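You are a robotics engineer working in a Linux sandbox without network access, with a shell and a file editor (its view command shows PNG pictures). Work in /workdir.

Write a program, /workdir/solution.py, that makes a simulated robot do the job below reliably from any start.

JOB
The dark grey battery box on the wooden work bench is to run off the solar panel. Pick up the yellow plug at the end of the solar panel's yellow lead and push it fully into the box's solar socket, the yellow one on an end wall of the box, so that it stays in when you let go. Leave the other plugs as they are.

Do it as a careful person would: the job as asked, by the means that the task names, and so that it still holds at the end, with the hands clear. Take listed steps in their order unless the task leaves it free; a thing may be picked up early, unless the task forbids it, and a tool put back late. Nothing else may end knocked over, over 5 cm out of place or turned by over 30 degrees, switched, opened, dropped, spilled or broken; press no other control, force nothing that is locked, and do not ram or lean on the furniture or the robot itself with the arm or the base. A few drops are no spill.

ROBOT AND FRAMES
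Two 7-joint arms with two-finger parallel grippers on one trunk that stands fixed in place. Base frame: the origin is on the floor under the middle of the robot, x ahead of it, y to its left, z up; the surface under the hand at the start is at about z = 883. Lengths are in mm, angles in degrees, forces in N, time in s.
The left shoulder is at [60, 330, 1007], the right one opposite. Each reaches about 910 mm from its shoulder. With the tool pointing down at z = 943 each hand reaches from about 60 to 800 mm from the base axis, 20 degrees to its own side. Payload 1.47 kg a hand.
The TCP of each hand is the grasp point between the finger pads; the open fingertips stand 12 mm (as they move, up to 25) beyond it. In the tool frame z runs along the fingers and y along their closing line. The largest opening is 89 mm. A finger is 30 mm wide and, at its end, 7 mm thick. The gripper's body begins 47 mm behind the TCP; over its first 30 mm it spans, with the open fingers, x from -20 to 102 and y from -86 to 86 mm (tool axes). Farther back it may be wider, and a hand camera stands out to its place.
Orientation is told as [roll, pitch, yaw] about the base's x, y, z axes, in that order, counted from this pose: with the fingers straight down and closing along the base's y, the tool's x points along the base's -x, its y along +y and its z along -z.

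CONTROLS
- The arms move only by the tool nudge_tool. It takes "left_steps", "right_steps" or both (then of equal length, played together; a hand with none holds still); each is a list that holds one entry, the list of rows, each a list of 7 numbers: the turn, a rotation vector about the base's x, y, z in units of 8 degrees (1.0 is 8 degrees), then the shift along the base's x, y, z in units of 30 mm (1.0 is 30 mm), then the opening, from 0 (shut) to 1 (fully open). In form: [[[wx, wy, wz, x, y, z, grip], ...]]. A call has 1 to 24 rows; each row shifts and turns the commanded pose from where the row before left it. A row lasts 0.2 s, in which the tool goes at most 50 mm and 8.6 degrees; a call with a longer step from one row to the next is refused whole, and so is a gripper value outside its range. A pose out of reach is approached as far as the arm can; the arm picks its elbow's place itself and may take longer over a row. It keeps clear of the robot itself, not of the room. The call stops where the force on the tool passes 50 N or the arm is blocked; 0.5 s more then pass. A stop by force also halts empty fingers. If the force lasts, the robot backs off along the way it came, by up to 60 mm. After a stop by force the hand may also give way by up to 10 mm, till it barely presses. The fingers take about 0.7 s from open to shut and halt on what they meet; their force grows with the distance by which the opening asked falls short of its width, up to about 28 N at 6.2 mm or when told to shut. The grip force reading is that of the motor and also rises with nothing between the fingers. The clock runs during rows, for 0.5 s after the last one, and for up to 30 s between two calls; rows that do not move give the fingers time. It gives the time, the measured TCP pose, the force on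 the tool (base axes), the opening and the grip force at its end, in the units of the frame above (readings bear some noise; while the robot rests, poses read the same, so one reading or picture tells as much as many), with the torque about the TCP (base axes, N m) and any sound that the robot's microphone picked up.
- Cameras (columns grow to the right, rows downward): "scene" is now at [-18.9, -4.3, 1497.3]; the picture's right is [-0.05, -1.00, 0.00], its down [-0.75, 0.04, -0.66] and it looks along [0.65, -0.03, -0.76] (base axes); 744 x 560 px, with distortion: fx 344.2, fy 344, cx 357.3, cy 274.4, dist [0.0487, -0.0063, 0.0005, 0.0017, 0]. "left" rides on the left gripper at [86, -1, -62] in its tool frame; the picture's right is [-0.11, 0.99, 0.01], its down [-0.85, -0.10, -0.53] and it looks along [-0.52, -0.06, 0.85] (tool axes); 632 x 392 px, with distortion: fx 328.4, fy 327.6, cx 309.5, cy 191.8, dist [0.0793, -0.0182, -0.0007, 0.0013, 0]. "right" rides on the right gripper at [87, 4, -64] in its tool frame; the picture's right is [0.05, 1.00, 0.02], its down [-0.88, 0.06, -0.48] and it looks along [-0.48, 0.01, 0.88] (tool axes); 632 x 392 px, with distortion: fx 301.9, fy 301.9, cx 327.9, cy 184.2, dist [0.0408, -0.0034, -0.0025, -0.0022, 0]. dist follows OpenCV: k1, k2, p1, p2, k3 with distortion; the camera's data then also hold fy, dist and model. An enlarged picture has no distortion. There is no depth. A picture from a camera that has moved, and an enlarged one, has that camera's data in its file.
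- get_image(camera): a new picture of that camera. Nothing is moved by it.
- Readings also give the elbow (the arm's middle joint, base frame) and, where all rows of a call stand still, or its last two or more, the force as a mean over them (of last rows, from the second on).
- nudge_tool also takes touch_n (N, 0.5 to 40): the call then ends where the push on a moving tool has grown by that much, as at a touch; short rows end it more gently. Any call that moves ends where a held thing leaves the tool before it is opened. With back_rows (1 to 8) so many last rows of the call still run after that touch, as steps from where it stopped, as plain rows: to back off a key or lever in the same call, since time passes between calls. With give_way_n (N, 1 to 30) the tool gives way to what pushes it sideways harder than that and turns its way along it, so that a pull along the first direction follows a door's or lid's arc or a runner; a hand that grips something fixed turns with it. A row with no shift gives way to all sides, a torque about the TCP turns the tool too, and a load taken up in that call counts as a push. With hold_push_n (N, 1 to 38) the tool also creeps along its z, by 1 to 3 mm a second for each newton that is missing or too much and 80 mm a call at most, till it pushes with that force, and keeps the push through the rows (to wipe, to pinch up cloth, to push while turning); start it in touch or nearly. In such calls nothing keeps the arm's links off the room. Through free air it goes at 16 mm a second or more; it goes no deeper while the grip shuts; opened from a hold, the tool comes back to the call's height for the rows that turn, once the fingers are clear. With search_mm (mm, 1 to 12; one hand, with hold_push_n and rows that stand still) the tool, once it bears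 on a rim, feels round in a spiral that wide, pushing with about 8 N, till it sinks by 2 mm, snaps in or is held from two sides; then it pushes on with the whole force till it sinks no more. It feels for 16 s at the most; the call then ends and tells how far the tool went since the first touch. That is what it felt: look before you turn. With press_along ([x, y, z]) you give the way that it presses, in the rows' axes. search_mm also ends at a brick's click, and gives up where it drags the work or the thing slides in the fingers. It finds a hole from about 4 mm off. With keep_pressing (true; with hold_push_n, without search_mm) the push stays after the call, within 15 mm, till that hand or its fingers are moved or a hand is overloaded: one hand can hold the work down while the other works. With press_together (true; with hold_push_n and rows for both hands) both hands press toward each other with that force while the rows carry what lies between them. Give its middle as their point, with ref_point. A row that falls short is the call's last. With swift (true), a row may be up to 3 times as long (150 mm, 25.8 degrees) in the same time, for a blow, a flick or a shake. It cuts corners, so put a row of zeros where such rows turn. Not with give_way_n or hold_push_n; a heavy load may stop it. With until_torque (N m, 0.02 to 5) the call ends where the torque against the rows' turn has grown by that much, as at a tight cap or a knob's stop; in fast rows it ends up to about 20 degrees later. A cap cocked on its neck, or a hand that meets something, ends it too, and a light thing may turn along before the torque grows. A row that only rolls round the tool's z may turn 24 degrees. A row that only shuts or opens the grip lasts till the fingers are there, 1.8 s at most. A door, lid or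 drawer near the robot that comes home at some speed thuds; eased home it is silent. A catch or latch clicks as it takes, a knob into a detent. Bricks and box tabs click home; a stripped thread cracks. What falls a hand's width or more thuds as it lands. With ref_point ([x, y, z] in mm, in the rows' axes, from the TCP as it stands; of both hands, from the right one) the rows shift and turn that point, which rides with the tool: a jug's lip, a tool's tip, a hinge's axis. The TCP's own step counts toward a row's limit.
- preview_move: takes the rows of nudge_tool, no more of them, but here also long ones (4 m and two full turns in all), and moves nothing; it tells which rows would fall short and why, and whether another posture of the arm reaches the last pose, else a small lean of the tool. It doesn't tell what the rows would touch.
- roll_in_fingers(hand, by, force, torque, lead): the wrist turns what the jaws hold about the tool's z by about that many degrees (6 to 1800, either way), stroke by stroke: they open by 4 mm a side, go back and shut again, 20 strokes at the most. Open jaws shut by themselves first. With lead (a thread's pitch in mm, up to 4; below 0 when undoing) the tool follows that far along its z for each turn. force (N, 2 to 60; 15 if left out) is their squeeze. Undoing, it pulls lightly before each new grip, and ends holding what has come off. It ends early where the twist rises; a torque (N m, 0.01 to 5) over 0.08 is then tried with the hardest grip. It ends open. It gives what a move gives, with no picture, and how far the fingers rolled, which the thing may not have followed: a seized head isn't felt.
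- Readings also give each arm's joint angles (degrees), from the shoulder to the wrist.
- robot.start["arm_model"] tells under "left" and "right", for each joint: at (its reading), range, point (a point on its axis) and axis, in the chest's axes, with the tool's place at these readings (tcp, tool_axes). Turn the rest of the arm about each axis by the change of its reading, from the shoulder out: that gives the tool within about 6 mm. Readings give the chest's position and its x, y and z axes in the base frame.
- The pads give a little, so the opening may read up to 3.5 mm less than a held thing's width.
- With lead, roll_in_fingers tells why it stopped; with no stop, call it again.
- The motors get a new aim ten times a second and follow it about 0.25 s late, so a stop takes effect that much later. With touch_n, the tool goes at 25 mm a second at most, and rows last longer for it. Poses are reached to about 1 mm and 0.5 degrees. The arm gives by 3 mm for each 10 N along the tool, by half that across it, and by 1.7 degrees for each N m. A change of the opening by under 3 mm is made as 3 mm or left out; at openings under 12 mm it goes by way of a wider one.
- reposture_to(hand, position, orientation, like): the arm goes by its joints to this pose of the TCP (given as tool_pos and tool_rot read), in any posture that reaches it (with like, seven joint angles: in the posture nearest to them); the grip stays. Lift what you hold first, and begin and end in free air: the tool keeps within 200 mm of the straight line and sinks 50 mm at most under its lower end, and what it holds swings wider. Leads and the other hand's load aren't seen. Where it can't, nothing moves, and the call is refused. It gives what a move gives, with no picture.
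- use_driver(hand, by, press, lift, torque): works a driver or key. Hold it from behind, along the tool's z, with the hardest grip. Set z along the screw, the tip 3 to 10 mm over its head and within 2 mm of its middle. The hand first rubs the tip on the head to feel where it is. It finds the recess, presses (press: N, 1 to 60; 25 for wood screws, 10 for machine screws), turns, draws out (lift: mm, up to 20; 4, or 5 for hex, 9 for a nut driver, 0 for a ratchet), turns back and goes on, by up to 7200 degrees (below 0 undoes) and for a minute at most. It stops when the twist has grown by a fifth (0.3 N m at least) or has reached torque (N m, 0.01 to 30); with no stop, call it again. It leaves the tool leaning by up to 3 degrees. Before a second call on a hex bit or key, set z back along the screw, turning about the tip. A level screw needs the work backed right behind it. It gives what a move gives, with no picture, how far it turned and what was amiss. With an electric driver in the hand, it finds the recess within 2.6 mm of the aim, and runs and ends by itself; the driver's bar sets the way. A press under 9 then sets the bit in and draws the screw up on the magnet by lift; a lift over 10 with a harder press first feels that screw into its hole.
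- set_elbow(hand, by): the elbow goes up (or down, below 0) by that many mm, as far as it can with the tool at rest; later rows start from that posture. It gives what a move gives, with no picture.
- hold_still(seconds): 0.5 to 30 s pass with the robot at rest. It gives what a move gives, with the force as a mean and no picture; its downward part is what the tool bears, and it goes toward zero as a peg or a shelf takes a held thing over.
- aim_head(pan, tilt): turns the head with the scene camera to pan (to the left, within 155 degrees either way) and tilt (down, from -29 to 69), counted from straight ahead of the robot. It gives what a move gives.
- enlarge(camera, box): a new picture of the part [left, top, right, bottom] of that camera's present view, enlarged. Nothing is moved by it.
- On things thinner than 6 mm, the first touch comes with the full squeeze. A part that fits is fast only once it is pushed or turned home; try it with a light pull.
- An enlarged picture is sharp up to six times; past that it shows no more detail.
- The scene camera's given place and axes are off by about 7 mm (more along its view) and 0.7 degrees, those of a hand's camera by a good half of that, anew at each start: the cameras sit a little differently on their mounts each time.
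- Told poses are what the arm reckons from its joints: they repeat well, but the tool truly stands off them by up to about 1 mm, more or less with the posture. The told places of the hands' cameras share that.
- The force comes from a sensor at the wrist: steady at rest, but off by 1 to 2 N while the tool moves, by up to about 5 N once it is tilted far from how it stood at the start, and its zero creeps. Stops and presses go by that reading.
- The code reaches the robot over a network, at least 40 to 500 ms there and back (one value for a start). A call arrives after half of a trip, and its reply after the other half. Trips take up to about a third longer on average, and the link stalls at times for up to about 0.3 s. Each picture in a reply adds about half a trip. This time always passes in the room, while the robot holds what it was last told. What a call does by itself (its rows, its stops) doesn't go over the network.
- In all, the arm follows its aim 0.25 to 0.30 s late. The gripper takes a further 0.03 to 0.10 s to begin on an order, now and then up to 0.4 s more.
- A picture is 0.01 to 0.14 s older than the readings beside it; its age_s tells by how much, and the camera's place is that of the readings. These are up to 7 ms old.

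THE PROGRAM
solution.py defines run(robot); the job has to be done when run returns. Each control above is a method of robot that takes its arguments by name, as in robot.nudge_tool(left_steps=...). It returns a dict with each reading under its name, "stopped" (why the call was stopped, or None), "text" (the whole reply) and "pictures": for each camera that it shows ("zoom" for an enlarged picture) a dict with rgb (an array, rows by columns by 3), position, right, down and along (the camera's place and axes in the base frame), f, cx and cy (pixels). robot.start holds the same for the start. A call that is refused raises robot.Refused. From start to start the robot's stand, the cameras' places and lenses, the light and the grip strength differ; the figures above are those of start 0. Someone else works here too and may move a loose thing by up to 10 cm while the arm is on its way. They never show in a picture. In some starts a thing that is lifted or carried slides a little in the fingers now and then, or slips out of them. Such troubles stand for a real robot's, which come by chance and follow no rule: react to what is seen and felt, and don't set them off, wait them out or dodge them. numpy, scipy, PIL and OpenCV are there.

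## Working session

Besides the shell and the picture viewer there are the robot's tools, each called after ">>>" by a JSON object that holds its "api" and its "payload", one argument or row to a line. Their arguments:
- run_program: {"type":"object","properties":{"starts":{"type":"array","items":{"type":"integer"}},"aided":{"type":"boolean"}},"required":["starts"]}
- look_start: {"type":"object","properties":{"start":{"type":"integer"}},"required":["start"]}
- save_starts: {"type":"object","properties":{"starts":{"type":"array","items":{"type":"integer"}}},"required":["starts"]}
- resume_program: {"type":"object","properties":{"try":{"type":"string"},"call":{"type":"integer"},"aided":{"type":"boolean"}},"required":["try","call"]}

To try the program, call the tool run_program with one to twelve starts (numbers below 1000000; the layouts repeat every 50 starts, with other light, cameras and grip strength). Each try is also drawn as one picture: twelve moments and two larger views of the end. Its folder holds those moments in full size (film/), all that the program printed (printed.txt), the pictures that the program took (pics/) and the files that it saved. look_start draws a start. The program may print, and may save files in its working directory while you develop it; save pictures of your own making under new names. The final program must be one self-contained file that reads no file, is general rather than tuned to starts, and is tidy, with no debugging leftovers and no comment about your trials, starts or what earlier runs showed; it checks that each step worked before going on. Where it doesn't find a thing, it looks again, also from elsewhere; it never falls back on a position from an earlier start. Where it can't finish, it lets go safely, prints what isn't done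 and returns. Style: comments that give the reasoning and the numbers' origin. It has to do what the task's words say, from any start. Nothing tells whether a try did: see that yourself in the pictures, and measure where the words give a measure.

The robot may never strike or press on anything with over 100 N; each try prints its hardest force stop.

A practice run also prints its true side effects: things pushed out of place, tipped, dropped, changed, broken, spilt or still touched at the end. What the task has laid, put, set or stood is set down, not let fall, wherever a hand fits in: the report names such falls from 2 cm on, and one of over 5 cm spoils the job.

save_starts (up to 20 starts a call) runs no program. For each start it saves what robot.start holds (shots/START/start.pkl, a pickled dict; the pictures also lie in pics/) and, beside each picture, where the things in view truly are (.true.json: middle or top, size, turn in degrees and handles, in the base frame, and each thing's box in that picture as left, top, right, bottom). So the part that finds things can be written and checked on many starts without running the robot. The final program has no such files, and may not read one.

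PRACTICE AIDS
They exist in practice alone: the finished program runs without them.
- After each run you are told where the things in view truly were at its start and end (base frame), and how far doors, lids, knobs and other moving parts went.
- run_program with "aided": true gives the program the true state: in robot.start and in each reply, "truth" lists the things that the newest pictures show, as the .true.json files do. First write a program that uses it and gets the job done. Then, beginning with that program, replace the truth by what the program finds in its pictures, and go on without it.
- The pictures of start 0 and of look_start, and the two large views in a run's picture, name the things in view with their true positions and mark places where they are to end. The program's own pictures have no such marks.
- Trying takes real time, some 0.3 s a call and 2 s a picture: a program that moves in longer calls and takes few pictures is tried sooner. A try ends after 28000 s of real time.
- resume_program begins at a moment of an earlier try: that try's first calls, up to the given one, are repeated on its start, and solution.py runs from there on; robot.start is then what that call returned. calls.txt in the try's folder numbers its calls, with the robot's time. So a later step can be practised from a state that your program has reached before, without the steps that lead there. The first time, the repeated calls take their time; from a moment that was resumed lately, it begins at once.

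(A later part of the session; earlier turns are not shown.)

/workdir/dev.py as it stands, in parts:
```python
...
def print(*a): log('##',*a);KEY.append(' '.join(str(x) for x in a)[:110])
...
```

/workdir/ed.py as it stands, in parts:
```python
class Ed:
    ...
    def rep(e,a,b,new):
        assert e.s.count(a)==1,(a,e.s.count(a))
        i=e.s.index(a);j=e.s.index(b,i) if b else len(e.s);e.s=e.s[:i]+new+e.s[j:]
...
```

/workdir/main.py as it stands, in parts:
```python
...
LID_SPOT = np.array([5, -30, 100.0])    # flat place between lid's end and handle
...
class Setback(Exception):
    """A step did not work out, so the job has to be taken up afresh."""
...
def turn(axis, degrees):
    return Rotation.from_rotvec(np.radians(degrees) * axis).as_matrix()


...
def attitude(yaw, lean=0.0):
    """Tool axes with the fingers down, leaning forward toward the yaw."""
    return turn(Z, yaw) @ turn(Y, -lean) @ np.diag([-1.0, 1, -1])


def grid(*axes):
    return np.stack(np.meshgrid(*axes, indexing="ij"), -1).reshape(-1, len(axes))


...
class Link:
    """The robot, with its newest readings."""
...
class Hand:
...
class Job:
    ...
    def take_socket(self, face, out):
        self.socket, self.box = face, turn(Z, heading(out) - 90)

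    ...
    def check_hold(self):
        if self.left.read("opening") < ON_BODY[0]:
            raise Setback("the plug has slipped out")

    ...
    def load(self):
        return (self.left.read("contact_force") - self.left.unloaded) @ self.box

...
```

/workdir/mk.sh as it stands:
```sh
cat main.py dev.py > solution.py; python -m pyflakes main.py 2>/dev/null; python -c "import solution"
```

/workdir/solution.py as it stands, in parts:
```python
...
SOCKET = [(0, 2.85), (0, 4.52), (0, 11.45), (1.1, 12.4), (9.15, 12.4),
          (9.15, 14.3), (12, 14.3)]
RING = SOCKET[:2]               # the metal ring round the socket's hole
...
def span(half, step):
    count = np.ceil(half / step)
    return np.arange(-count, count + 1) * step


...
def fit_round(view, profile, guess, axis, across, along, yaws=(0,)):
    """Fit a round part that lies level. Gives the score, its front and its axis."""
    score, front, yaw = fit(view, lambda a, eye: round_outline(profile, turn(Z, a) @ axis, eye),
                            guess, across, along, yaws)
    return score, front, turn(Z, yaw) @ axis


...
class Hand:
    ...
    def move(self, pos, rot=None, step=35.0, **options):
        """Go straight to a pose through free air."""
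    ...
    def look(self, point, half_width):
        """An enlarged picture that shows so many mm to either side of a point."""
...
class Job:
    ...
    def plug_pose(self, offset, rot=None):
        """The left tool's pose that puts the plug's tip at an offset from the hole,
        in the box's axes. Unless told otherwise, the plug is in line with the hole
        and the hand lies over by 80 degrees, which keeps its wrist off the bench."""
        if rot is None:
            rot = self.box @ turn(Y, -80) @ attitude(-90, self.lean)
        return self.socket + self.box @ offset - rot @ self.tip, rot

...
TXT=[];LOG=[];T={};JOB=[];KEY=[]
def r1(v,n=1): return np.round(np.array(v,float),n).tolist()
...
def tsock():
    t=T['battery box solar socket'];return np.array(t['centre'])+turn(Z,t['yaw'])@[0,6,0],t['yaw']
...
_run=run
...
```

View /workdir/pics/a.png

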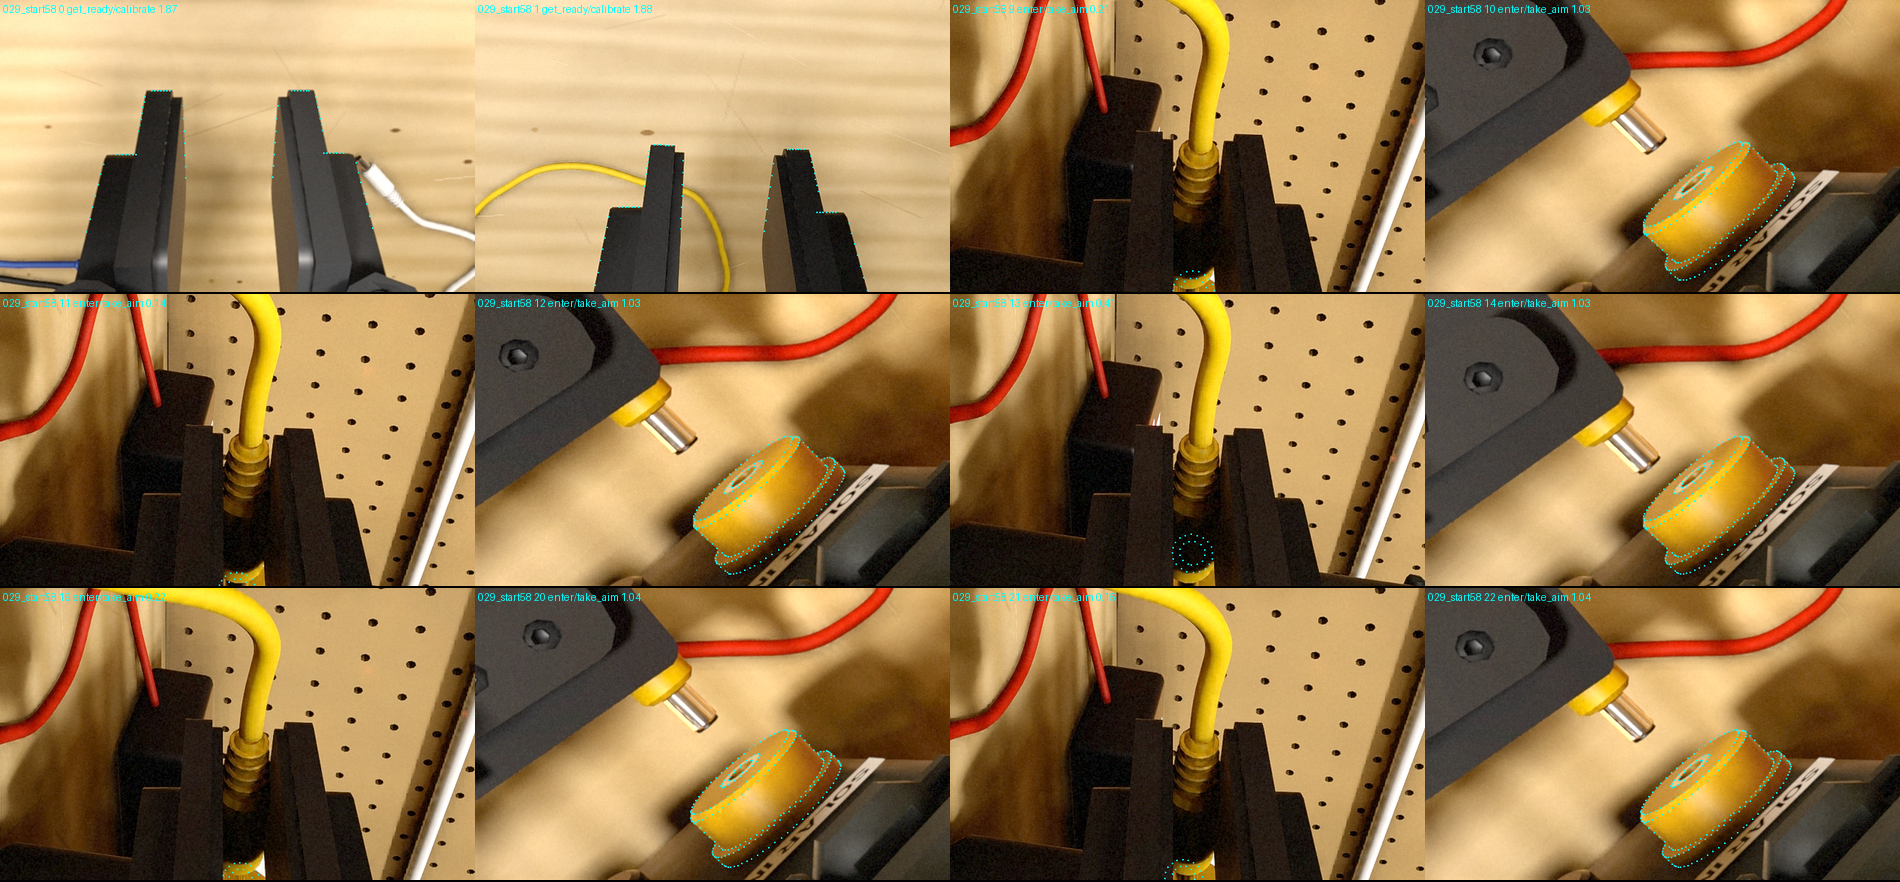

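```bash
cd /workdir && ls runs/029_start58 runs/029_start58/pics | head -20; ls shots; cat runs/029_start58/pics/000_left.json 2>/dev/null | head -30
```

```text
runs/029_start58:
calls.txt
film
film.png
full.txt
log.pkl
pics
printed.txt
solution.py

runs/029_start58/pics:
000_left.json
000_left.png
000_right.json
000_right.png
000_scene.json
000_scene.png
002_zoom.json
002_zoom.png
007_zoom.json
0
1
10
11
12
13
14
15
16
17
18
19
2
20
21
22
23
24
25
26
27
28
29
3
4
5
6
7
8
9
{"position": [270.7, 138.6, 1296.5], "right": [-0.0638, 0.9976, 0.0246], "down": [0.8942, 0.0463, 0.4453], "along": [0.4432, 0.0504, -0.895], "f": 349.0, "cx": 306.5, "cy": 202.7, "fy": 348.3, "dist": [0.0275, 0.0047, -0.0003, 0.0012, 0], "model": "radial", "age_s": 0.045}
```

>>> {"api": "save_starts", "payload": {
  "starts": [58,100,101,102,103,104,105,106,107,108,109,110,111,112,113,114,115,116,117,118]
}}

```text
shots/58: start.pkl, pics/000_scene.true.json, pics/000_right.true.json, pics/000_left.true.json
shots/100: start.pkl, pics/000_scene.true.json, pics/000_right.true.json, pics/000_left.true.json
shots/101: start.pkl, pics/000_scene.true.json, pics/000_right.true.json, pics/000_left.true.json
shots/102: start.pkl, pics/000_scene.true.json, pics/000_right.true.json, pics/000_left.true.json
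shots/103: start.pkl, pics/000_scene.true.json, pics/000_right.true.json, pics/000_left.true.json
shots/104: start.pkl, pics/000_scene.true.json, pics/000_right.true.json, pics/000_left.true.json
shots/105: start.pkl, pics/000_scene.true.json, pics/000_right.true.json, pics/000_left.true.json
shots/106: start.pkl, pics/000_scene.true.json, pics/000_right.true.json, pics/000_left.true.json
shots/107: start.pkl, pics/000_scene.true.json, pics/000_right.true.json, pics/000_left.true.json
shots/108: start.pkl, pics/000_scene.true.json, pics/000_right.true.json, pics/000_left.true.json
shots/109: start.pkl, pics/000_scene.true.json, pics/000_right.true.json, pics/000_left.true.json
shots/110: start.pkl, pics/000_scene.true.json, pics/000_right.true.json, pics/000_left.true.json
shots/111: start.pkl, pics/000_scene.true.json, pics/000_right.true.json, pics/000_left.true.json
shots/112: start.pkl, pics/000_scene.true.json, pics/000_right.true.json, pics/000_left.true.json
shots/113: start.pkl, pics/000_scene.true.json, pics/000_right.true.json, pics/000_left.true.json
shots/114: start.pkl, pics/000_scene.true.json, pics/000_right.true.json, pics/000_left.true.json
shots/115: start.pkl, pics/000_scene.true.json, pics/000_right.true.json, pics/000_left.true.json
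shots/116: start.pkl, pics/000_scene.true.json, pics/000_right.true.json, pics/000_left.true.json
shots/117: start.pkl, pics/000_scene.true.json, pics/000_right.true.json, pics/000_left.true.json
shots/118: start.pkl, pics/000_scene.true.json, pics/000_right.true.json, pics/000_left.true.json
```

```bash
cd /workdir && cat > t15.py <<'EOF'
import pickle,glob
from main import *
class R: pass
rows=[]
for p in sorted(glob.glob('shots/*/start.pkl'),key=lambda p:int(p.split('/')[1])):
    r=R();r.start=pickle.load(open(p,'rb'));L=Link(r);o=[int(p.split('/')[1])]
    for n in('left','right'):
        h=Hand(L,n);l=h.lens;H,W=l['rgb'].shape[:2]
        def px(pt):
            s=h.camera_axes@(np.array(pt)-h.camera_place);sl=s[:2]/s[2];return l['f']*sl*(1+l['dist'][0]*sl@sl+l['dist'][1]*(sl@sl)**2)+[l['cx'],l['cy']]
        a=h.camera_axes[2]
        o+=[*h.camera_place,np.degrees(np.arctan2(-a[0],a[2])),np.degrees(np.arcsin(a[1])),l['f'],l['cy'],H-px([-41,0,23])[1]]
    s=r.start['pictures']['scene'];o+=[s['f'],s['rgb'].shape[1],W,H]
    rows.append(o)
rows=np.array(rows);np.set_printoptions(suppress=True,linewidth=200,precision=1)
print(rows.mean(0));print(rows.std(0));print(rows.min(0));print(rows.max(0))
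print(rows[np.argsort(rows[:,8])[:12]]);print(np.sort(np.r_[rows[:,8],rows[:,16]])[:20])
EOF
python t15.py; grep -h "held quality" runs/02[1-9]*/full.txt | awk 'NR%2==0{print $3}' | sort -n | tr '\n' ' '
```

```text
[ 51.3  91.   -1.1 -65.8  30.5   0.1 315.3 197.8  40.   88.8  -0.3 -64.5  31.4   0.3 310.2 195.6  51.6 328.2 744.  632.  392. ]
[46.2  3.2  3.7  2.   3.3  2.5 19.6  5.3 25.4  3.4  3.7  2.1  2.9  2.2 21.3  6.  22.6 31.2  0.   0.   0. ]
[  0.   83.3  -6.1 -69.4  26.1  -4.  279.5 189.3 -20.4  82.   -6.1 -68.2  26.3  -4.  271.1 184.2  -5.1 268.8 744.  632.  392. ]
[118.   96.4   5.7 -61.4  35.9   3.8 349.  207.8  96.9  95.2   6.1 -61.3  36.1   3.9 358.  207.8  93.  398.6 744.  632.  392. ]
[[ 58.   93.6  -4.9 -63.9  26.3   2.9 349.  202.7 -20.4  87.9  -2.9 -62.7  30.4   2.9 298.1 198.2  45.4 371.7 744.  632.  392. ]
 [  1.   95.1   4.1 -65.9  27.3   2.6 331.8 196.1   5.7  86.3  -4.9 -62.9  26.3  -0.1 324.1 185.8  17.  327.4 744.  632.  392. ]
 [ 22.   92.6  -3.1 -68.   26.1   0.6 318.6 199.8   6.8  89.3   5.9 -67.6  33.    2.3 326.9 203.2  51.8 309.4 744.  632.  392. ]
 [ 24.   90.1   1.9 -64.6  27.5   1.1 326.4 203.2   7.9  86.3  -0.3 -61.3  28.9   2.8 304.9 197.9  31.5 283.  744.  632.  392. ]
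 [103.   95.4   2.4 -66.8  27.2  -0.3 326.6 196.9   8.4  89.3   4.  -67.6  34.1  -3.9 271.1 194.5  93.  354.9 744.  632.  392. ]
 [110.   92.9  -5.2 -68.1  26.3   2.1 319.4 198.4   8.5  92.9   3.5 -66.5  34.7  -2.1 287.  196.5  81.4 351.6 744.  632.  392. ]
 [113.   87.5  -0.2 -66.7  27.8   2.3 330.5 203.   13.6  87.9   1.9 -67.2  32.9   0.9 343.9 203.4  47.9 310.1 744.  632.  392. ]
 [ 19.   92.4  -4.3 -64.7  28.8  -4.  342.7 190.9  14.6  92.7   5.4 -65.5  27.2   0.4 294.4 198.2  25.6 375.  744.  632.  392. ]
 [115.   91.9  -0.2 -65.7  28.5  -2.2 339.7 193.   15.2  95.2  -4.4 -66.5  26.3  -2.1 307.9 191.5  14.7 370.9 744.  632.  392. ]
 [ 10.   89.2  -5.2 -65.   28.    1.1 335.7 194.4  16.6  94.5   4.9 -67.5  31.3  -0.7 312.6 184.4  60.3 310.9 744.  632.  392. ]
 [  3.   89.2  -5.7 -68.6  26.3   1.2 327.7 191.8  19.9  84.4  -4.4 -63.1  28.3   3.8 327.  184.2  35.5 310.1 744.  632.  392. ]
 [ 14.   85.9   0.2 -66.6  26.1   0.3 305.2 202.5  20.1  93.2   0.9 -68.1  29.2   2.6 301.1 184.2  57.  325.7 744.  632.  392. ]]
[-20.4  -5.1   5.7   6.8   7.9   8.4   8.5  10.6  13.6  14.6  14.7  15.2  16.6  16.6  17.   19.9  20.1  20.8  22.   22.4]
0.99 1.01 1.02 1.02 1.02 1.09 1.12 1.12 1.14 1.16 1.19 1.21 1.22 1.23 1.24 1.25 1.26 1.26 1.27 1.28 1.29 1.30 1.31 1.32 1.33 1.34 1.35 1.35 1.35 1.36 1.36 1.38 1.40 1.41 1.42 1.48 1.48 1.49 1.49 1.54 1.55 1.60 1.74 
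```

```bash
cd /workdir && python - <<'EOF'
from main import *
np.set_printoptions(suppress=True,precision=0)
rot=attitude(10,45)@turn(Z,130);pos=LID_SPOT-rot@[-15,-7,25]
print('R tcp',pos,'cam',pos+rot@[88,0,-64])
for c in grid([-20,102],[-50,50],[-47,-77]): print('  R body',c,pos+rot@c)
L=turn(Y,-80)@attitude(-90,5);tip=np.array([-29,0,23])
for st in([0,12,0],[-10,42,45],[-72,9,42],[-35,14,50]):
    p=st-L@tip;print(st,'L tcp',p,'cam',p+L@[90,0,-65],'body',[p+L@c for c in grid([-20,102],[-50,50],[-47])])
EOF
ls runs/029_start63/film; python - <<'EOF'
from PIL import Image
import glob
f=sorted(glob.glob('/workdir/runs/029_start63/film/*'));print(Image.open(f[0]).size)
EOF
```

```text
R tcp [ -3. -24. 128.] cam [-20.  41. 214.]
  R body [-20 -50 -47] [-74. -20. 125.]
  R body [-20 -50 -77] [-95. -24. 147.]
  R body [-20  50 -47] [-10. -74. 180.]
  R body [-20  50 -77] [-31. -77. 201.]
  R body [102 -50 -47] [-36.  82. 181.]
  R body [102 -50 -77] [-57.  78. 202.]
  R body [102  50 -47] [ 28.  28. 235.]
  R body [102  50 -77] [  8.  24. 256.]
[0, 12, 0] L tcp [-20.  43.   4.] cam [-76. 138.  13.] body [array([-77.,  27., -37.]), array([-59.,  27.,  61.]), array([-66., 149., -39.]), array([-49., 149.,  59.])]
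[-10, 42, 45] L tcp [-30.  73.  49.] cam [-86. 168.  58.] body [array([-87.,  57.,   8.]), array([-69.,  57., 106.]), array([-76., 179.,   6.]), array([-59., 179., 104.])]
[-72, 9, 42] L tcp [-92.  40.  46.] cam [-148.  135.   55.] body [array([-149.,   24.,    5.]), array([-131.,   24.,  103.]), array([-138.,  146.,    3.]), array([-121.,  146.,  101.])]
[-35, 14, 50] L tcp [-55.  45.  54.] cam [-111.  140.   63.] body [array([-112.,   29.,   13.]), array([-94.,  29., 111.]), array([-101.,  151.,   11.]), array([-84., 151., 109.])]
00_0s.png
01_14s.png
02_25s.png
03_39s.png
04_47s.png
05_58s.png
06_64s.png
07_75s.png
08_81s.png
09_92s.png
10_99s.png
11_105s.png
(640, 400)
```

View /workdir/runs/029_start63/film.png

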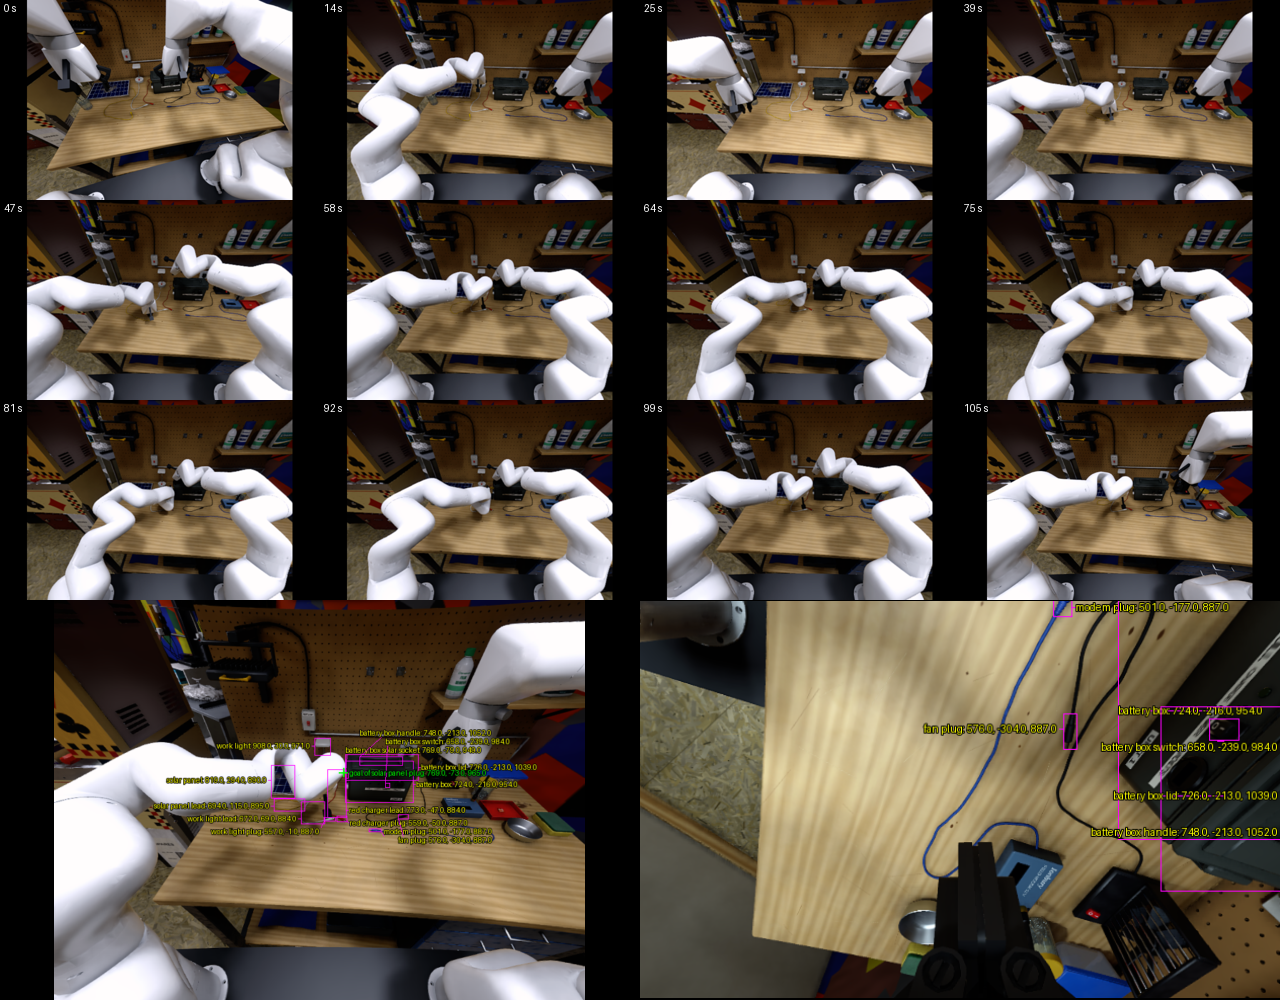

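```bash
cd /workdir && cat > hack3.py <<'EOF'

# ======== dev: compare side views of the socket with the usual one
_ta=Job.take_aim
def ta(s):
    hand=s.left;S=[]
    for stand in ([-25,12,46],[-38,14,46],[-55,20,46],[-10,25,25],[0,12,0]):
        hand.move(*s.plug_pose(stand),step=12)
        if stand[2]==25: continue
        v=hand.look(s.socket,36)
        for nm,shape in (('ring',RING),('sock',SOCKET))[:1+(stand[2]>0)]:
            sc,ring,_=fit_round(v,shape,s.socket,s.out,7,8);S.append((stand[0],nm,sc,ring,v.eye))
    above=s.right.look(s.socket+10*s.out,46)
    score,face,out=fit_round(above,SOCKET,s.socket,s.out,8,8,span(3,1.5))
    o=[]
    for st,nm,sc,ring,eye in S:
        sights=np.array([ring-eye,above.eye-face]).T
        hole=ring+np.linalg.lstsq(sights,face-ring,rcond=None)[0][0]*sights[:,0];o.append(hole)
    for (st,nm,sc,*_),h in zip(S,o): print(st,nm,'%.2f'%sc,r1(h-o[-1],2),r1(h-tsock()[0])[2])
    raise SystemError
Job.take_aim=ta
def run(robot):
    try: _run(robot)
    except SystemError: pass
    pickle.dump(LOG,open('log.pkl','wb'));open('full.txt','w').write('\n'.join(TXT));builtins.print('\n'.join(KEY[-14:]))
EOF
sh mk.sh && cat hack3.py >> solution.py
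```

```text
(no output)
```

>>> {"api": "run_program", "payload": {
  "starts": [58,1,100,101,102,104],
  "aided": true
}}

```text
start 58: the program ran to its end; ended at 72 s after 44 calls; force stops 0; side effects: battery box lid is still touched; solar panel plug is still touched; picture: runs/031_start58/film.png
truly, at the start (base frame, mm): solar panel plug middle [518.0, 47.0, 887.0], turned -30.0 degrees; battery box solar socket middle [749.0, -122.0, 949.0], turned 2.0 degrees; modem plug middle [510.0, -246.0, 887.0], turned 2.0 degrees; work light plug middle [452.0, -64.0, 887.0], turned 132.0 degrees; red charger plug middle [564.0, -127.0, 887.0], turned -162.0 degrees; battery box switch middle [653.0, -290.0, 984.0], turned to -13.0 degrees (shut -13.0, open 13.0); fan plug middle [523.0, -369.0, 887.0], turned -173.0 degrees; solar panel lead middle [557.0, 87.0, 884.0]; battery box lid middle [717.0, -259.0, 1039.0], turned to -0.0 degrees (shut 0.0, open 112.0); battery box handle middle [739.0, -257.0, 1052.0], turned to -0.0 degrees (shut 0.0, open 90.0); test lamp head middle [767.0, 254.0, 1348.0], turned to -0.0 degrees (shut 0.0, open 75.0); water glass middle [580.0, 379.0, 931.0], turned -93.0 degrees; fan lead middle [633.0, -363.0, 884.0]; battery box middle [716.0, -262.0, 954.0], turned -88.0 degrees
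truly, at the end (base frame, mm): solar panel plug middle [746.0, -81.0, 950.0], turned -169.0 degrees; battery box solar socket middle [749.0, -121.0, 949.0], turned 2.0 degrees; red charger lead middle [731.0, -93.0, 884.0]; battery box handle middle [740.0, -257.0, 1052.0], turned to -0.0 degrees (shut 0.0, open 90.0); work light lead middle [638.0, -16.0, 884.0]; battery box lid middle [717.0, -259.0, 1039.0], turned to -0.0 degrees (shut 0.0, open 112.0); battery box middle [716.0, -262.0, 954.0], turned -88.0 degrees; work light switch middle [864.0, -2.0, 909.0], turned to -13.0 degrees (shut -13.0, open 13.0); solar panel lead middle [649.0, 56.0, 894.0]; work light middle [879.0, -2.0, 971.0], turned -88.0 degrees; red charger plug middle [564.0, -127.0, 887.0], turned -162.0 degrees; battery box switch middle [653.0, -290.0, 984.0], turned to -13.0 degrees (shut -13.0, open 13.0); mains charger middle [892.0, -251.0, 899.0], turned -88.0 degrees; test lamp switch middle [901.0, 69.0, 1125.0], turned to -13.0 degrees (shut -13.0, open 13.0); work light plug middle [452.0, -64.0, 887.0], turned 132.0 degrees; modem plug middle [510.0, -246.0, 887.0], turned 2.0 degrees
truly, parts that move: battery box switch turns from -13 (shut) to 13 (open) degrees: -13 at the start, -13 to -13 on the way, -13 at the end; battery box lid turns from 0 (shut) to 112 (open) degrees: -0 at the start, -0 to -0 on the way, -0 at the end; battery box handle turns from 0 (shut) to 90 (open) degrees: -0 at the start, -0 to -0 on the way, -0 at the end; test lamp head turns from 0 (shut) to 75 (open) degrees: -0 at the start, -0 to -0 on the way, -0 at the end; work light switch turns from -13 (shut) to 13 (open) degrees: -13 at the start, -13 to -13 on the way, -13 at the end; test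 lamp switch turns from -13 (shut) to 13 (open) degrees: -13 at the start, -13 to -13 on the way, -13 at the end
-25 ring 1.90 [-4.75, -3.4, -1.3] 2.3
-25 sock 1.50 [-4.77, -3.41, -1.29] 2.3
-38 ring 1.85 [-4.82, -3.6, -1.81] 1.8
-38 sock 1.45 [-4.85, -3.62, -1.8] 1.8
-55 ring 1.85 [-4.99, -3.65, -1.5] 2.1
-55 sock 1.45 [-5.02, -3.68, -1.5] 2.1
0 ring 0.17 [0.0, 0.0, 0.0] 3.6

start 1: the program ran to its end; ended at 123 s after 68 calls; force stops 0; side effects: battery box lid is still touched; solar panel plug is still touched; picture: runs/031_start1/film.png
truly, at the start (base frame, mm): solar panel plug middle [548.0, 98.0, 889.0], turned -161.0 degrees; battery box solar socket middle [797.0, -116.0, 951.0], turned -3.0 degrees; work light plug middle [518.0, -94.0, 889.0], turned 144.0 degrees; modem plug middle [525.0, -218.0, 889.0], turned 22.0 degrees
truly, at the end (base frame, mm): solar panel plug middle [799.0, -75.0, 951.0], turned -8.0 degrees; battery box solar socket middle [797.0, -116.0, 951.0], turned -3.0 degrees; red charger lead middle [760.0, -99.0, 886.0]; work light lead middle [696.0, -19.0, 886.0]; battery box handle middle [775.0, -250.0, 1054.0], turned to -0.0 degrees (shut 0.0, open 90.0); battery box lid middle [753.0, -250.0, 1041.0], turned to -0.0 degrees (shut 0.0, open 112.0); battery box middle [751.0, -253.0, 956.0], turned -93.0 degrees; work light switch middle [922.0, -8.0, 911.0], turned to -13.0 degrees (shut -13.0, open 13.0); work light middle [937.0, -8.0, 973.0], turned -93.0 degrees; solar panel lead middle [711.0, 87.0, 896.0]; battery box switch middle [686.0, -275.0, 987.0], turned to -13.0 degrees (shut -13.0, open 13.0); red charger plug middle [578.0, -120.0, 889.0], turned -150.0 degrees; mains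 charger middle [928.0, -258.0, 901.0], turned -93.0 degrees; test lamp switch middle [966.0, 60.0, 1128.0], turned to -13.0 degrees (shut -13.0, open 13.0); work light plug middle [518.0, -94.0, 889.0], turned 144.0 degrees; modem plug middle [525.0, -218.0, 889.0], turned 22.0 degrees
truly, parts that move: battery box switch turns from -13 (shut) to 13 (open) degrees: -13 at the start, -13 to -13 on the way, -13 at the end; battery box lid turns from 0 (shut) to 112 (open) degrees: -0 at the start, -0 to -0 on the way, -0 at the end; battery box handle turns from 0 (shut) to 90 (open) degrees: -0 at the start, -0 to -0 on the way, -0 at the end; work light switch turns from -13 (shut) to 13 (open) degrees: -13 at the start, -13 to -13 on the way, -13 at the end; test lamp switch turns from -13 (shut) to 13 (open) degrees: -13 at the start, -13 to -13 on the way, -13 at the end
Laying the plug where it can be picked up.
-25 ring 1.84 [-0.44, -0.03, 0.53] 0.4
-25 sock 1.18 [-0.45, -0.03, 0.55] 0.5
-38 ring 1.80 [-0.5, -0.14, 0.25] 0.2
-38 sock 1.34 [-0.52, -0.15, 0.27] 0.2
-55 ring 1.77 [-0.52, -0.16, 0.23] 0.1
-55 sock 1.28 [-0.55, -0.18, 0.21] 0.1
0 ring 1.86 [0.0, 0.0, 0.0] -0.1

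start 100: the program ran to its end; ended at 72 s after 45 calls; force stops 0; side effects: battery box lid is still touched; solar panel plug is still touched; picture: runs/031_start100/film.png
truly, at the start (base frame, mm): solar panel plug middle [532.0, 101.0, 888.0], turned -40.0 degrees; battery box solar socket middle [760.0, -95.0, 951.0], turned 3.0 degrees; modem plug middle [521.0, -183.0, 888.0], turned -36.0 degrees; work light plug middle [524.0, -88.0, 888.0], turned -156.0 degrees; solar panel lead middle [573.0, 158.0, 885.0]; battery box switch middle [665.0, -264.0, 986.0], turned to -13.0 degrees (shut -13.0, open 13.0); red charger plug middle [616.0, -123.0, 888.0], turned -146.0 degrees; fan plug middle [569.0, -322.0, 888.0], turned -177.0 degrees; battery box lid middle [729.0, -232.0, 1040.0], turned to -0.0 degrees (shut 0.0, open 112.0); battery box handle middle [752.0, -230.0, 1053.0], turned to -0.0 degrees (shut 0.0, open 90.0); water glass middle [564.0, 403.0, 933.0], turned -85.0 degrees; work light lead middle [644.0, 18.0, 885.0]; battery box middle [728.0, -236.0, 956.0], turned -87.0 degrees; modem lead middle [511.0, -456.0, 885.0]
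truly, at the end (base frame, mm): solar panel plug middle [760.0, -58.0, 951.0], turned -173.0 degrees; battery box solar socket middle [760.0, -95.0, 951.0], turned 3.0 degrees; red charger lead middle [766.0, -55.0, 886.0]; battery box handle middle [752.0, -230.0, 1053.0], turned to -0.0 degrees (shut 0.0, open 90.0); battery box lid middle [729.0, -232.0, 1040.0], turned to -0.0 degrees (shut 0.0, open 112.0); battery box middle [728.0, -236.0, 956.0], turned -87.0 degrees; work light lead middle [644.0, 18.0, 885.0]; red charger plug middle [616.0, -123.0, 888.0], turned -146.0 degrees; work light switch middle [873.0, 26.0, 911.0], turned to -13.0 degrees (shut -13.0, open 13.0); work light middle [888.0, 27.0, 972.0], turned -87.0 degrees; solar panel lead middle [661.0, 101.0, 896.0]; battery box switch middle [665.0, -264.0, 986.0], turned to -13.0 degrees (shut -13.0, open 13.0); work light plug middle [524.0, -88.0, 888.0], turned -156.0 degrees; mains charger middle [904.0, -223.0, 901.0], turned -87.0 degrees; modem plug middle [521.0, -183.0, 888.0], turned -36.0 degrees; test lamp switch middle [910.0, 98.0, 1127.0], turned to -13.0 degrees (shut -13.0, open 13.0)
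truly, parts that move: battery box switch turns from -13 (shut) to 13 (open) degrees: -13 at the start, -13 to -13 on the way, -13 at the end; battery box lid turns from 0 (shut) to 112 (open) degrees: -0 at the start, -0 to -0 on the way, -0 at the end; battery box handle turns from 0 (shut) to 90 (open) degrees: -0 at the start, -0 to -0 on the way, -0 at the end; work light switch turns from -13 (shut) to 13 (open) degrees: -13 at the start, -13 to -13 on the way, -13 at the end; test lamp switch turns from -13 (shut) to 13 (open) degrees: -13 at the start, -13 to -13 on the way, -13 at the end
-25 ring 1.87 [-0.06, 0.02, -0.28] -1.4
-25 sock 1.49 [-0.07, -0.0, -0.28] -1.4
-38 ring 1.86 [-0.12, 0.03, -0.17] -1.3
-38 sock 1.47 [-0.14, 0.01, -0.15] -1.3
-55 ring 1.85 [0.04, 0.21, -0.3] -1.5
-55 sock 1.55 [0.01, 0.17, -0.29] -1.5
0 ring 1.64 [0.0, 0.0, 0.0] -1.2

start 101: the program ran to its end; ended at 177 s after 101 calls; force stops 0; side effects: battery box lid is still touched; solar panel plug is still touched; picture: runs/031_start101/film.png
truly, at the start (base frame, mm): solar panel plug middle [548.0, 98.0, 889.0], turned -161.0 degrees; battery box solar socket middle [797.0, -116.0, 951.0], turned -3.0 degrees; solar panel lead middle [656.0, 201.0, 886.0]; work light plug middle [518.0, -94.0, 889.0], turned 144.0 degrees
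truly, at the end (base frame, mm): solar panel plug middle [800.0, -73.0, 952.0], turned -175.0 degrees; battery box solar socket middle [797.0, -116.0, 951.0], turned -3.0 degrees; red charger lead middle [760.0, -99.0, 886.0]; battery box handle middle [775.0, -250.0, 1054.0], turned to -0.0 degrees (shut 0.0, open 90.0); work light lead middle [696.0, -19.0, 886.0]; battery box lid middle [753.0, -250.0, 1041.0], turned to -0.0 degrees (shut 0.0, open 112.0); battery box middle [751.0, -253.0, 956.0], turned -93.0 degrees; work light switch middle [922.0, -8.0, 911.0], turned to -13.0 degrees (shut -13.0, open 13.0); work light middle [937.0, -8.0, 973.0], turned -93.0 degrees; solar panel lead middle [716.0, 89.0, 896.0]; battery box switch middle [686.0, -275.0, 987.0], turned to -13.0 degrees (shut -13.0, open 13.0); red charger plug middle [578.0, -120.0, 889.0], turned -150.0 degrees; mains charger middle [928.0, -258.0, 901.0], turned -93.0 degrees; test lamp switch middle [966.0, 60.0, 1128.0], turned to -13.0 degrees (shut -13.0, open 13.0); work light plug middle [518.0, -94.0, 889.0], turned 144.0 degrees; modem plug middle [525.0, -218.0, 889.0], turned 22.0 degrees
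truly, parts that move: battery box switch turns from -13 (shut) to 13 (open) degrees: -13 at the start, -13 to -13 on the way, -13 at the end; battery box lid turns from 0 (shut) to 112 (open) degrees: -0 at the start, -0 to -0 on the way, -0 at the end; work light switch turns from -13 (shut) to 13 (open) degrees: -13 at the start, -13 to -13 on the way, -13 at the end; test lamp switch turns from -13 (shut) to 13 (open) degrees: -13 at the start, -13 to -13 on the way, -13 at the end; battery box handle turns from 0 (shut) to 90 (open) degrees: -0 at the start, -0 to -0 on the way, -0 at the end
Laying the plug where it can be picked up.
Setback: stopped in row 4 (left hand): the held thing left the tool; the commanded pose is now the measured on
-25 ring 1.87 [-0.26, -0.05, 0.49] 0.7
-25 sock 1.22 [-0.28, -0.05, 0.54] 0.7
-38 ring 1.85 [-0.37, -0.16, 0.4] 0.6
-38 sock 1.34 [-0.4, -0.17, 0.45] 0.7
-55 ring 1.83 [-0.41, -0.19, 0.5] 0.7
-55 sock 1.24 [-0.44, -0.21, 0.51] 0.7
0 ring 1.87 [0.0, 0.0, 0.0] 0.2

start 102: the program ran to its end; ended at 202 s after 126 calls; force stops 0; side effects: battery box lid is still touched; solar panel plug is still touched; picture: runs/031_start102/film.png
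truly, at the start (base frame, mm): solar panel plug middle [577.0, -12.0, 885.0], turned -137.0 degrees; battery box solar socket middle [754.0, -243.0, 947.0], turned -5.0 degrees; work light plug middle [514.0, -134.0, 885.0], turned -169.0 degrees; modem plug middle [459.0, -347.0, 885.0], turned 35.0 degrees; solar panel lead middle [600.0, 57.0, 882.0]; red charger plug middle [568.0, -247.0, 885.0], turned -129.0 degrees; water glass middle [652.0, 282.0, 929.0], turned -91.0 degrees; battery box lid middle [705.0, -375.0, 1037.0], turned to -0.0 degrees (shut 0.0, open 112.0); work light lead middle [659.0, -100.0, 882.0]; fan plug middle [561.0, -438.0, 885.0], turned -152.0 degrees; battery box handle middle [728.0, -376.0, 1050.0], turned to -0.0 degrees (shut 0.0, open 90.0)
truly, at the end (base frame, mm): solar panel plug middle [758.0, -202.0, 948.0], turned -4.0 degrees; battery box solar socket middle [754.0, -242.0, 947.0], turned -5.0 degrees; red charger lead middle [728.0, -224.0, 882.0]; battery box handle middle [728.0, -376.0, 1050.0], turned to -0.0 degrees (shut 0.0, open 90.0); battery box lid middle [706.0, -375.0, 1037.0], turned to -0.0 degrees (shut 0.0, open 112.0); work light lead middle [659.0, -99.0, 882.0]; battery box middle [703.0, -378.0, 952.0], turned -95.0 degrees; work light switch middle [883.0, -138.0, 907.0], turned to -13.0 degrees (shut -13.0, open 13.0); work light middle [898.0, -140.0, 969.0], turned -95.0 degrees; solar panel lead middle [675.0, -39.0, 892.0]; red charger plug middle [568.0, -247.0, 885.0], turned -129.0 degrees; battery box switch middle [637.0, -398.0, 982.0], turned to -13.0 degrees (shut -13.0, open 13.0); work light plug middle [514.0, -134.0, 885.0], turned -169.0 degrees; mains charger middle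 [880.0, -389.0, 897.0], turned -95.0 degrees; test lamp switch middle [929.0, -72.0, 1123.0], turned to -13.0 degrees (shut -13.0, open 13.0); fan lead middle [618.0, -465.0, 882.0]
truly, parts that move: battery box lid turns from 0 (shut) to 112 (open) degrees: -0 at the start, -0 to -0 on the way, -0 at the end; battery box handle turns from 0 (shut) to 90 (open) degrees: -0 at the start, -0 to -0 on the way, -0 at the end; work light switch turns from -13 (shut) to 13 (open) degrees: -13 at the start, -13 to -13 on the way, -13 at the end; test lamp switch turns from -13 (shut) to 13 (open) degrees: -13 at the start, -13 to -13 on the way, -13 at the end; battery box switch turns from -13 (shut) to 13 (open) degrees: -13 at the start, -13 to -13 on the way, -13 at the end
Laying the plug where it can be picked up.
Setback: stopped in row 6 (left hand): the held thing left the tool; the commanded pose is now the measured on
Laying the plug where it can be picked up.
-25 ring 1.85 [-0.03, -0.16, 0.09] 0.7
-25 sock 1.24 [-0.03, -0.17, 0.09] 0.7
-38 ring 1.85 [-0.06, -0.27, 0.04] 0.7
-38 sock 1.30 [-0.07, -0.27, 0.08] 0.7
-55 ring 1.83 [-0.26, -0.49, 0.1] 0.8
-55 sock 1.37 [-0.28, -0.5, 0.12] 0.8
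0 ring 1.88 [0.0, 0.0, 0.0] 0.7

start 104: the program ran to its end; ended at 70 s after 43 calls; force stops 0; side effects: battery box lid is still touched; solar panel plug is still touched; picture: runs/031_start104/film.png
truly, at the start (base frame, mm): solar panel plug middle [538.0, 126.0, 890.0], turned -25.0 degrees; battery box solar socket middle [763.0, -100.0, 952.0], turned 4.0 degrees; modem plug middle [504.0, -222.0, 890.0], turned -37.0 degrees; work light plug middle [516.0, -61.0, 890.0], turned -164.0 degrees; battery box switch middle [672.0, -272.0, 987.0], turned to -13.0 degrees (shut -13.0, open 13.0); red charger plug middle [581.0, -79.0, 890.0], turned -156.0 degrees; battery box lid middle [736.0, -238.0, 1042.0], turned to -0.0 degrees (shut 0.0, open 112.0)
truly, at the end (base frame, mm): solar panel plug middle [759.0, -61.0, 952.0], turned -3.0 degrees; battery box solar socket middle [763.0, -100.0, 952.0], turned 4.0 degrees; red charger lead middle [759.0, -60.0, 887.0]; battery box handle middle [758.0, -235.0, 1055.0], turned to -0.0 degrees (shut 0.0, open 90.0); battery box lid middle [736.0, -238.0, 1042.0], turned to -0.0 degrees (shut 0.0, open 112.0); battery box middle [734.0, -242.0, 957.0], turned -86.0 degrees; work light lead middle [644.0, 36.0, 887.0]; work light switch middle [874.0, 23.0, 912.0], turned to -13.0 degrees (shut -13.0, open 13.0); work light middle [889.0, 24.0, 974.0], turned -86.0 degrees; red charger plug middle [581.0, -79.0, 890.0], turned -156.0 degrees; solar panel lead middle [660.0, 96.0, 897.0]; battery box switch middle [672.0, -272.0, 987.0], turned to -13.0 degrees (shut -13.0, open 13.0); work light plug middle [516.0, -61.0, 890.0], turned -164.0 degrees; mains charger middle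 [910.0, -225.0, 902.0], turned -86.0 degrees; test lamp switch middle [909.0, 96.0, 1128.0], turned to -13.0 degrees (shut -13.0, open 13.0); fan lead middle [674.0, -335.0, 887.0]
truly, parts that move: battery box switch turns from -13 (shut) to 13 (open) degrees: -13 at the start, -13 to -13 on the way, -13 at the end; battery box lid turns from 0 (shut) to 112 (open) degrees: -0 at the start, -0 to -0 on the way, -0 at the end; battery box handle turns from 0 (shut) to 90 (open) degrees: -0 at the start, -0 to -0 on the way, -0 at the end; work light switch turns from -13 (shut) to 13 (open) degrees: -13 at the start, -13 to -13 on the way, -13 at the end; test lamp switch turns from -13 (shut) to 13 (open) degrees: -13 at the start, -13 to -13 on the way, -13 at the end
-25 ring 1.82 [-0.3, 0.0, 0.49] 1.2
-25 sock 1.21 [-0.31, -0.0, 0.5] 1.2
-38 ring 1.80 [-0.32, 0.03, 0.57] 1.3
-38 sock 1.33 [-0.34, 0.01, 0.59] 1.3
-55 ring 1.77 [-0.35, 0.05, 0.67] 1.4
-55 sock 1.30 [-0.38, 0.02, 0.67] 1.4
0 ring 1.39 [0.0, 0.0, 0.0] 0.7
```

```bash
cd /workdir && cat > e2.py <<'EOF'
from ed import Ed
with Ed() as e:
    e.rep('    def take_aim(self):','        self.take_socket(hole, out)','''    def sight_ring(self):
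        """The left camera's place, and where it sees the ring round the hole. From
        12 mm off that shows between the fingers, unless the picture's lower edge
        cuts it off. From higher up and farther back it shows beside them."""
        hand = self.left
        for stand, enough in (([0, 12, 0], 1.3), ([-28, 12, 46], 1.1), ([-50, 20, 46], 0.8)):
            hand.move(*self.plug_pose(stand), step=12)
            self.check_hold()
            view = hand.look(self.socket, 55)
            score, ring, _ = fit_round(view, RING, self.socket, self.out, 7, 8)
            if score > enough:          # a whole, crisp ring gives about 1.8
                return view.eye, ring
        raise Setback("the socket's hole does not show clearly")

    def take_aim(self):
        """Measure hole and plug close together and with the same two cameras, so
        that what errors these still have drop out."""
        hand = self.left
        eye, ring = self.sight_ring()
        hand.move(*self.plug_pose([0, 12, 0]), step=12)
        behind = hand.look(hand.pos + hand.rot @ [-12, 0, 22], 48)
        above = self.right.look(self.socket + 10 * self.out, 46)
        score, face, out = fit_round(above, SOCKET, self.socket, self.out, 8, 8, span(3, 1.5))
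        if score < 0.6:
            raise Setback("the socket does not show clearly beside the plug")
        # The hole is where the left sight line comes closest to the right one.
        sights = np.array([ring - eye, above.eye - face]).T
        hole = ring + np.linalg.lstsq(sights, face - ring, rcond=None)[0][0] * sights[:, 0]
''')
EOF
python e2.py; grep -n -A22 "def take_aim" main.py; cat ed.py; python - <<'EOF'
from main import *
import itertools
np.set_printoptions(suppress=True,precision=0)
rot=attitude(10,45)@turn(Z,130);corner=rot@[-15,-7,25]
def rng(pt):
    o=[]
    for x,y,z,t,p,r,f,cy in itertools.product((82,96),(-6,6),(-61,-69),(26,36),(-4,4),(-6,6),(271,358),(184,208)):
        A=turn(Y,-t)@turn(X,p)@turn(Z,r)@np.array([[0,1,0],[-1,0,0],[0,0,1.]]).T
        s=(pt-[x,y,z])@A;o.append(f*s[:2]/s[2]*(1+.06*(s[:2]@s[:2])/s[2]**2)+[316,cy])
    return np.min(o,0),np.max(o,0)
for nm,pos in (('hold',LID_SPOT-corner),('last look',LID_SPOT+[-60,20,70]-corner),('lifted',LID_SPOT+[0,0,50]-corner)):
    for q in ([0,0,0],[0,25,0],[0,-12,0],[14,-10,0],[-14,-10,0]): print(nm,q,(q-pos)@rot,*rng((q-pos)@rot))
EOF
```

```text
917:    def take_aim(self):
918-        """Measure hole and plug close together and with the same two cameras, so
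919-        that what errors these still have drop out."""
920-        hand = self.left
921-        eye, ring = self.sight_ring()
922-        hand.move(*self.plug_pose([0, 12, 0]), step=12)
923-        behind = hand.look(hand.pos + hand.rot @ [-12, 0, 22], 48)
924-        above = self.right.look(self.socket + 10 * self.out, 46)
925-        score, face, out = fit_round(above, SOCKET, self.socket, self.out, 8, 8, span(3, 1.5))
926-        if score < 0.6:
927-            raise Setback("the socket does not show clearly beside the plug")
928-        # The hole is where the left sight line comes closest to the right one.
929-        sights = np.array([ring - eye, above.eye - face]).T
930-        hole = ring + np.linalg.lstsq(sights, face - ring, rcond=None)[0][0] * sights[:, 0]
931-        self.take_socket(hole, out)
932-        self.right.camera_error += (hole - face) @ self.right.rot
933-        above.eye += hole - face
934-        self.sight_held_plug(behind, above)
935-
936-    def enter(self):
937-        """Push the barrel into the hole, whose mouth guides it from 1.3 mm off.
938-        Sliding round on the face would roll the plug out of the fingers, so a miss
939-        is drawn back and aimed anew, at last a little to one side or another."""
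class Ed:
    def __enter__(e): e.s=open('main.py').read();return e
    def rep(e,a,b,new):
        assert e.s.count(a)==1,(a,e.s.count(a))
        i=e.s.index(a);j=e.s.index(b,i) if b else len(e.s);e.s=e.s[:i]+new+e.s[j:]
    def sub(e,a,new):
        assert e.s.count(a)==1,(a,e.s.count(a));e.s=e.s.replace(a,new)
    def __exit__(e,t,*a):
        if t is None: open('main.py','w').write(e.s)
hold [0, 0, 0] [-37. -81.  96.] [114. 163.] [245. 324.]
hold [0, 25, 0] [-16. -94.  99.] [ 83. 123.] [222. 292.]
hold [0, -12, 0] [-47. -74.  94.] [128. 181.] [256. 338.]
hold [14, -10, 0] [-41. -66. 104.] [151. 164.] [267. 314.]
hold [-14, -10, 0] [-50. -84.  85.] [ 98. 191.] [241. 359.]
last look [0, 0, 0] [-67. -69. 185.] [191. 135.] [282. 269.]
last look [0, 25, 0] [-46. -82. 188.] [166. 107.] [268. 246.]
last look [0, -12, 0] [-77. -63. 183.] [199. 148.] [289. 279.]
last look [14, -10, 0] [-71. -55. 193.] [213. 137.] [296. 265.]
last look [-14, -10, 0] [-79. -73. 174.] [182. 156.] [279. 291.]
lifted [0, 0, 0] [ -60. -108.  131.] [100. 158.] [232. 317.]
lifted [0, 25, 0] [ -39. -121.  134.] [ 74. 125.] [213. 290.]
lifted [0, -12, 0] [ -70. -101.  130.] [112. 173.] [241. 329.]
lifted [14, -10, 0] [-64. -93. 140.] [132. 159.] [250. 309.]
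lifted [-14, -10, 0] [ -72. -111.  120.] [ 87. 183.] [228. 346.]
```

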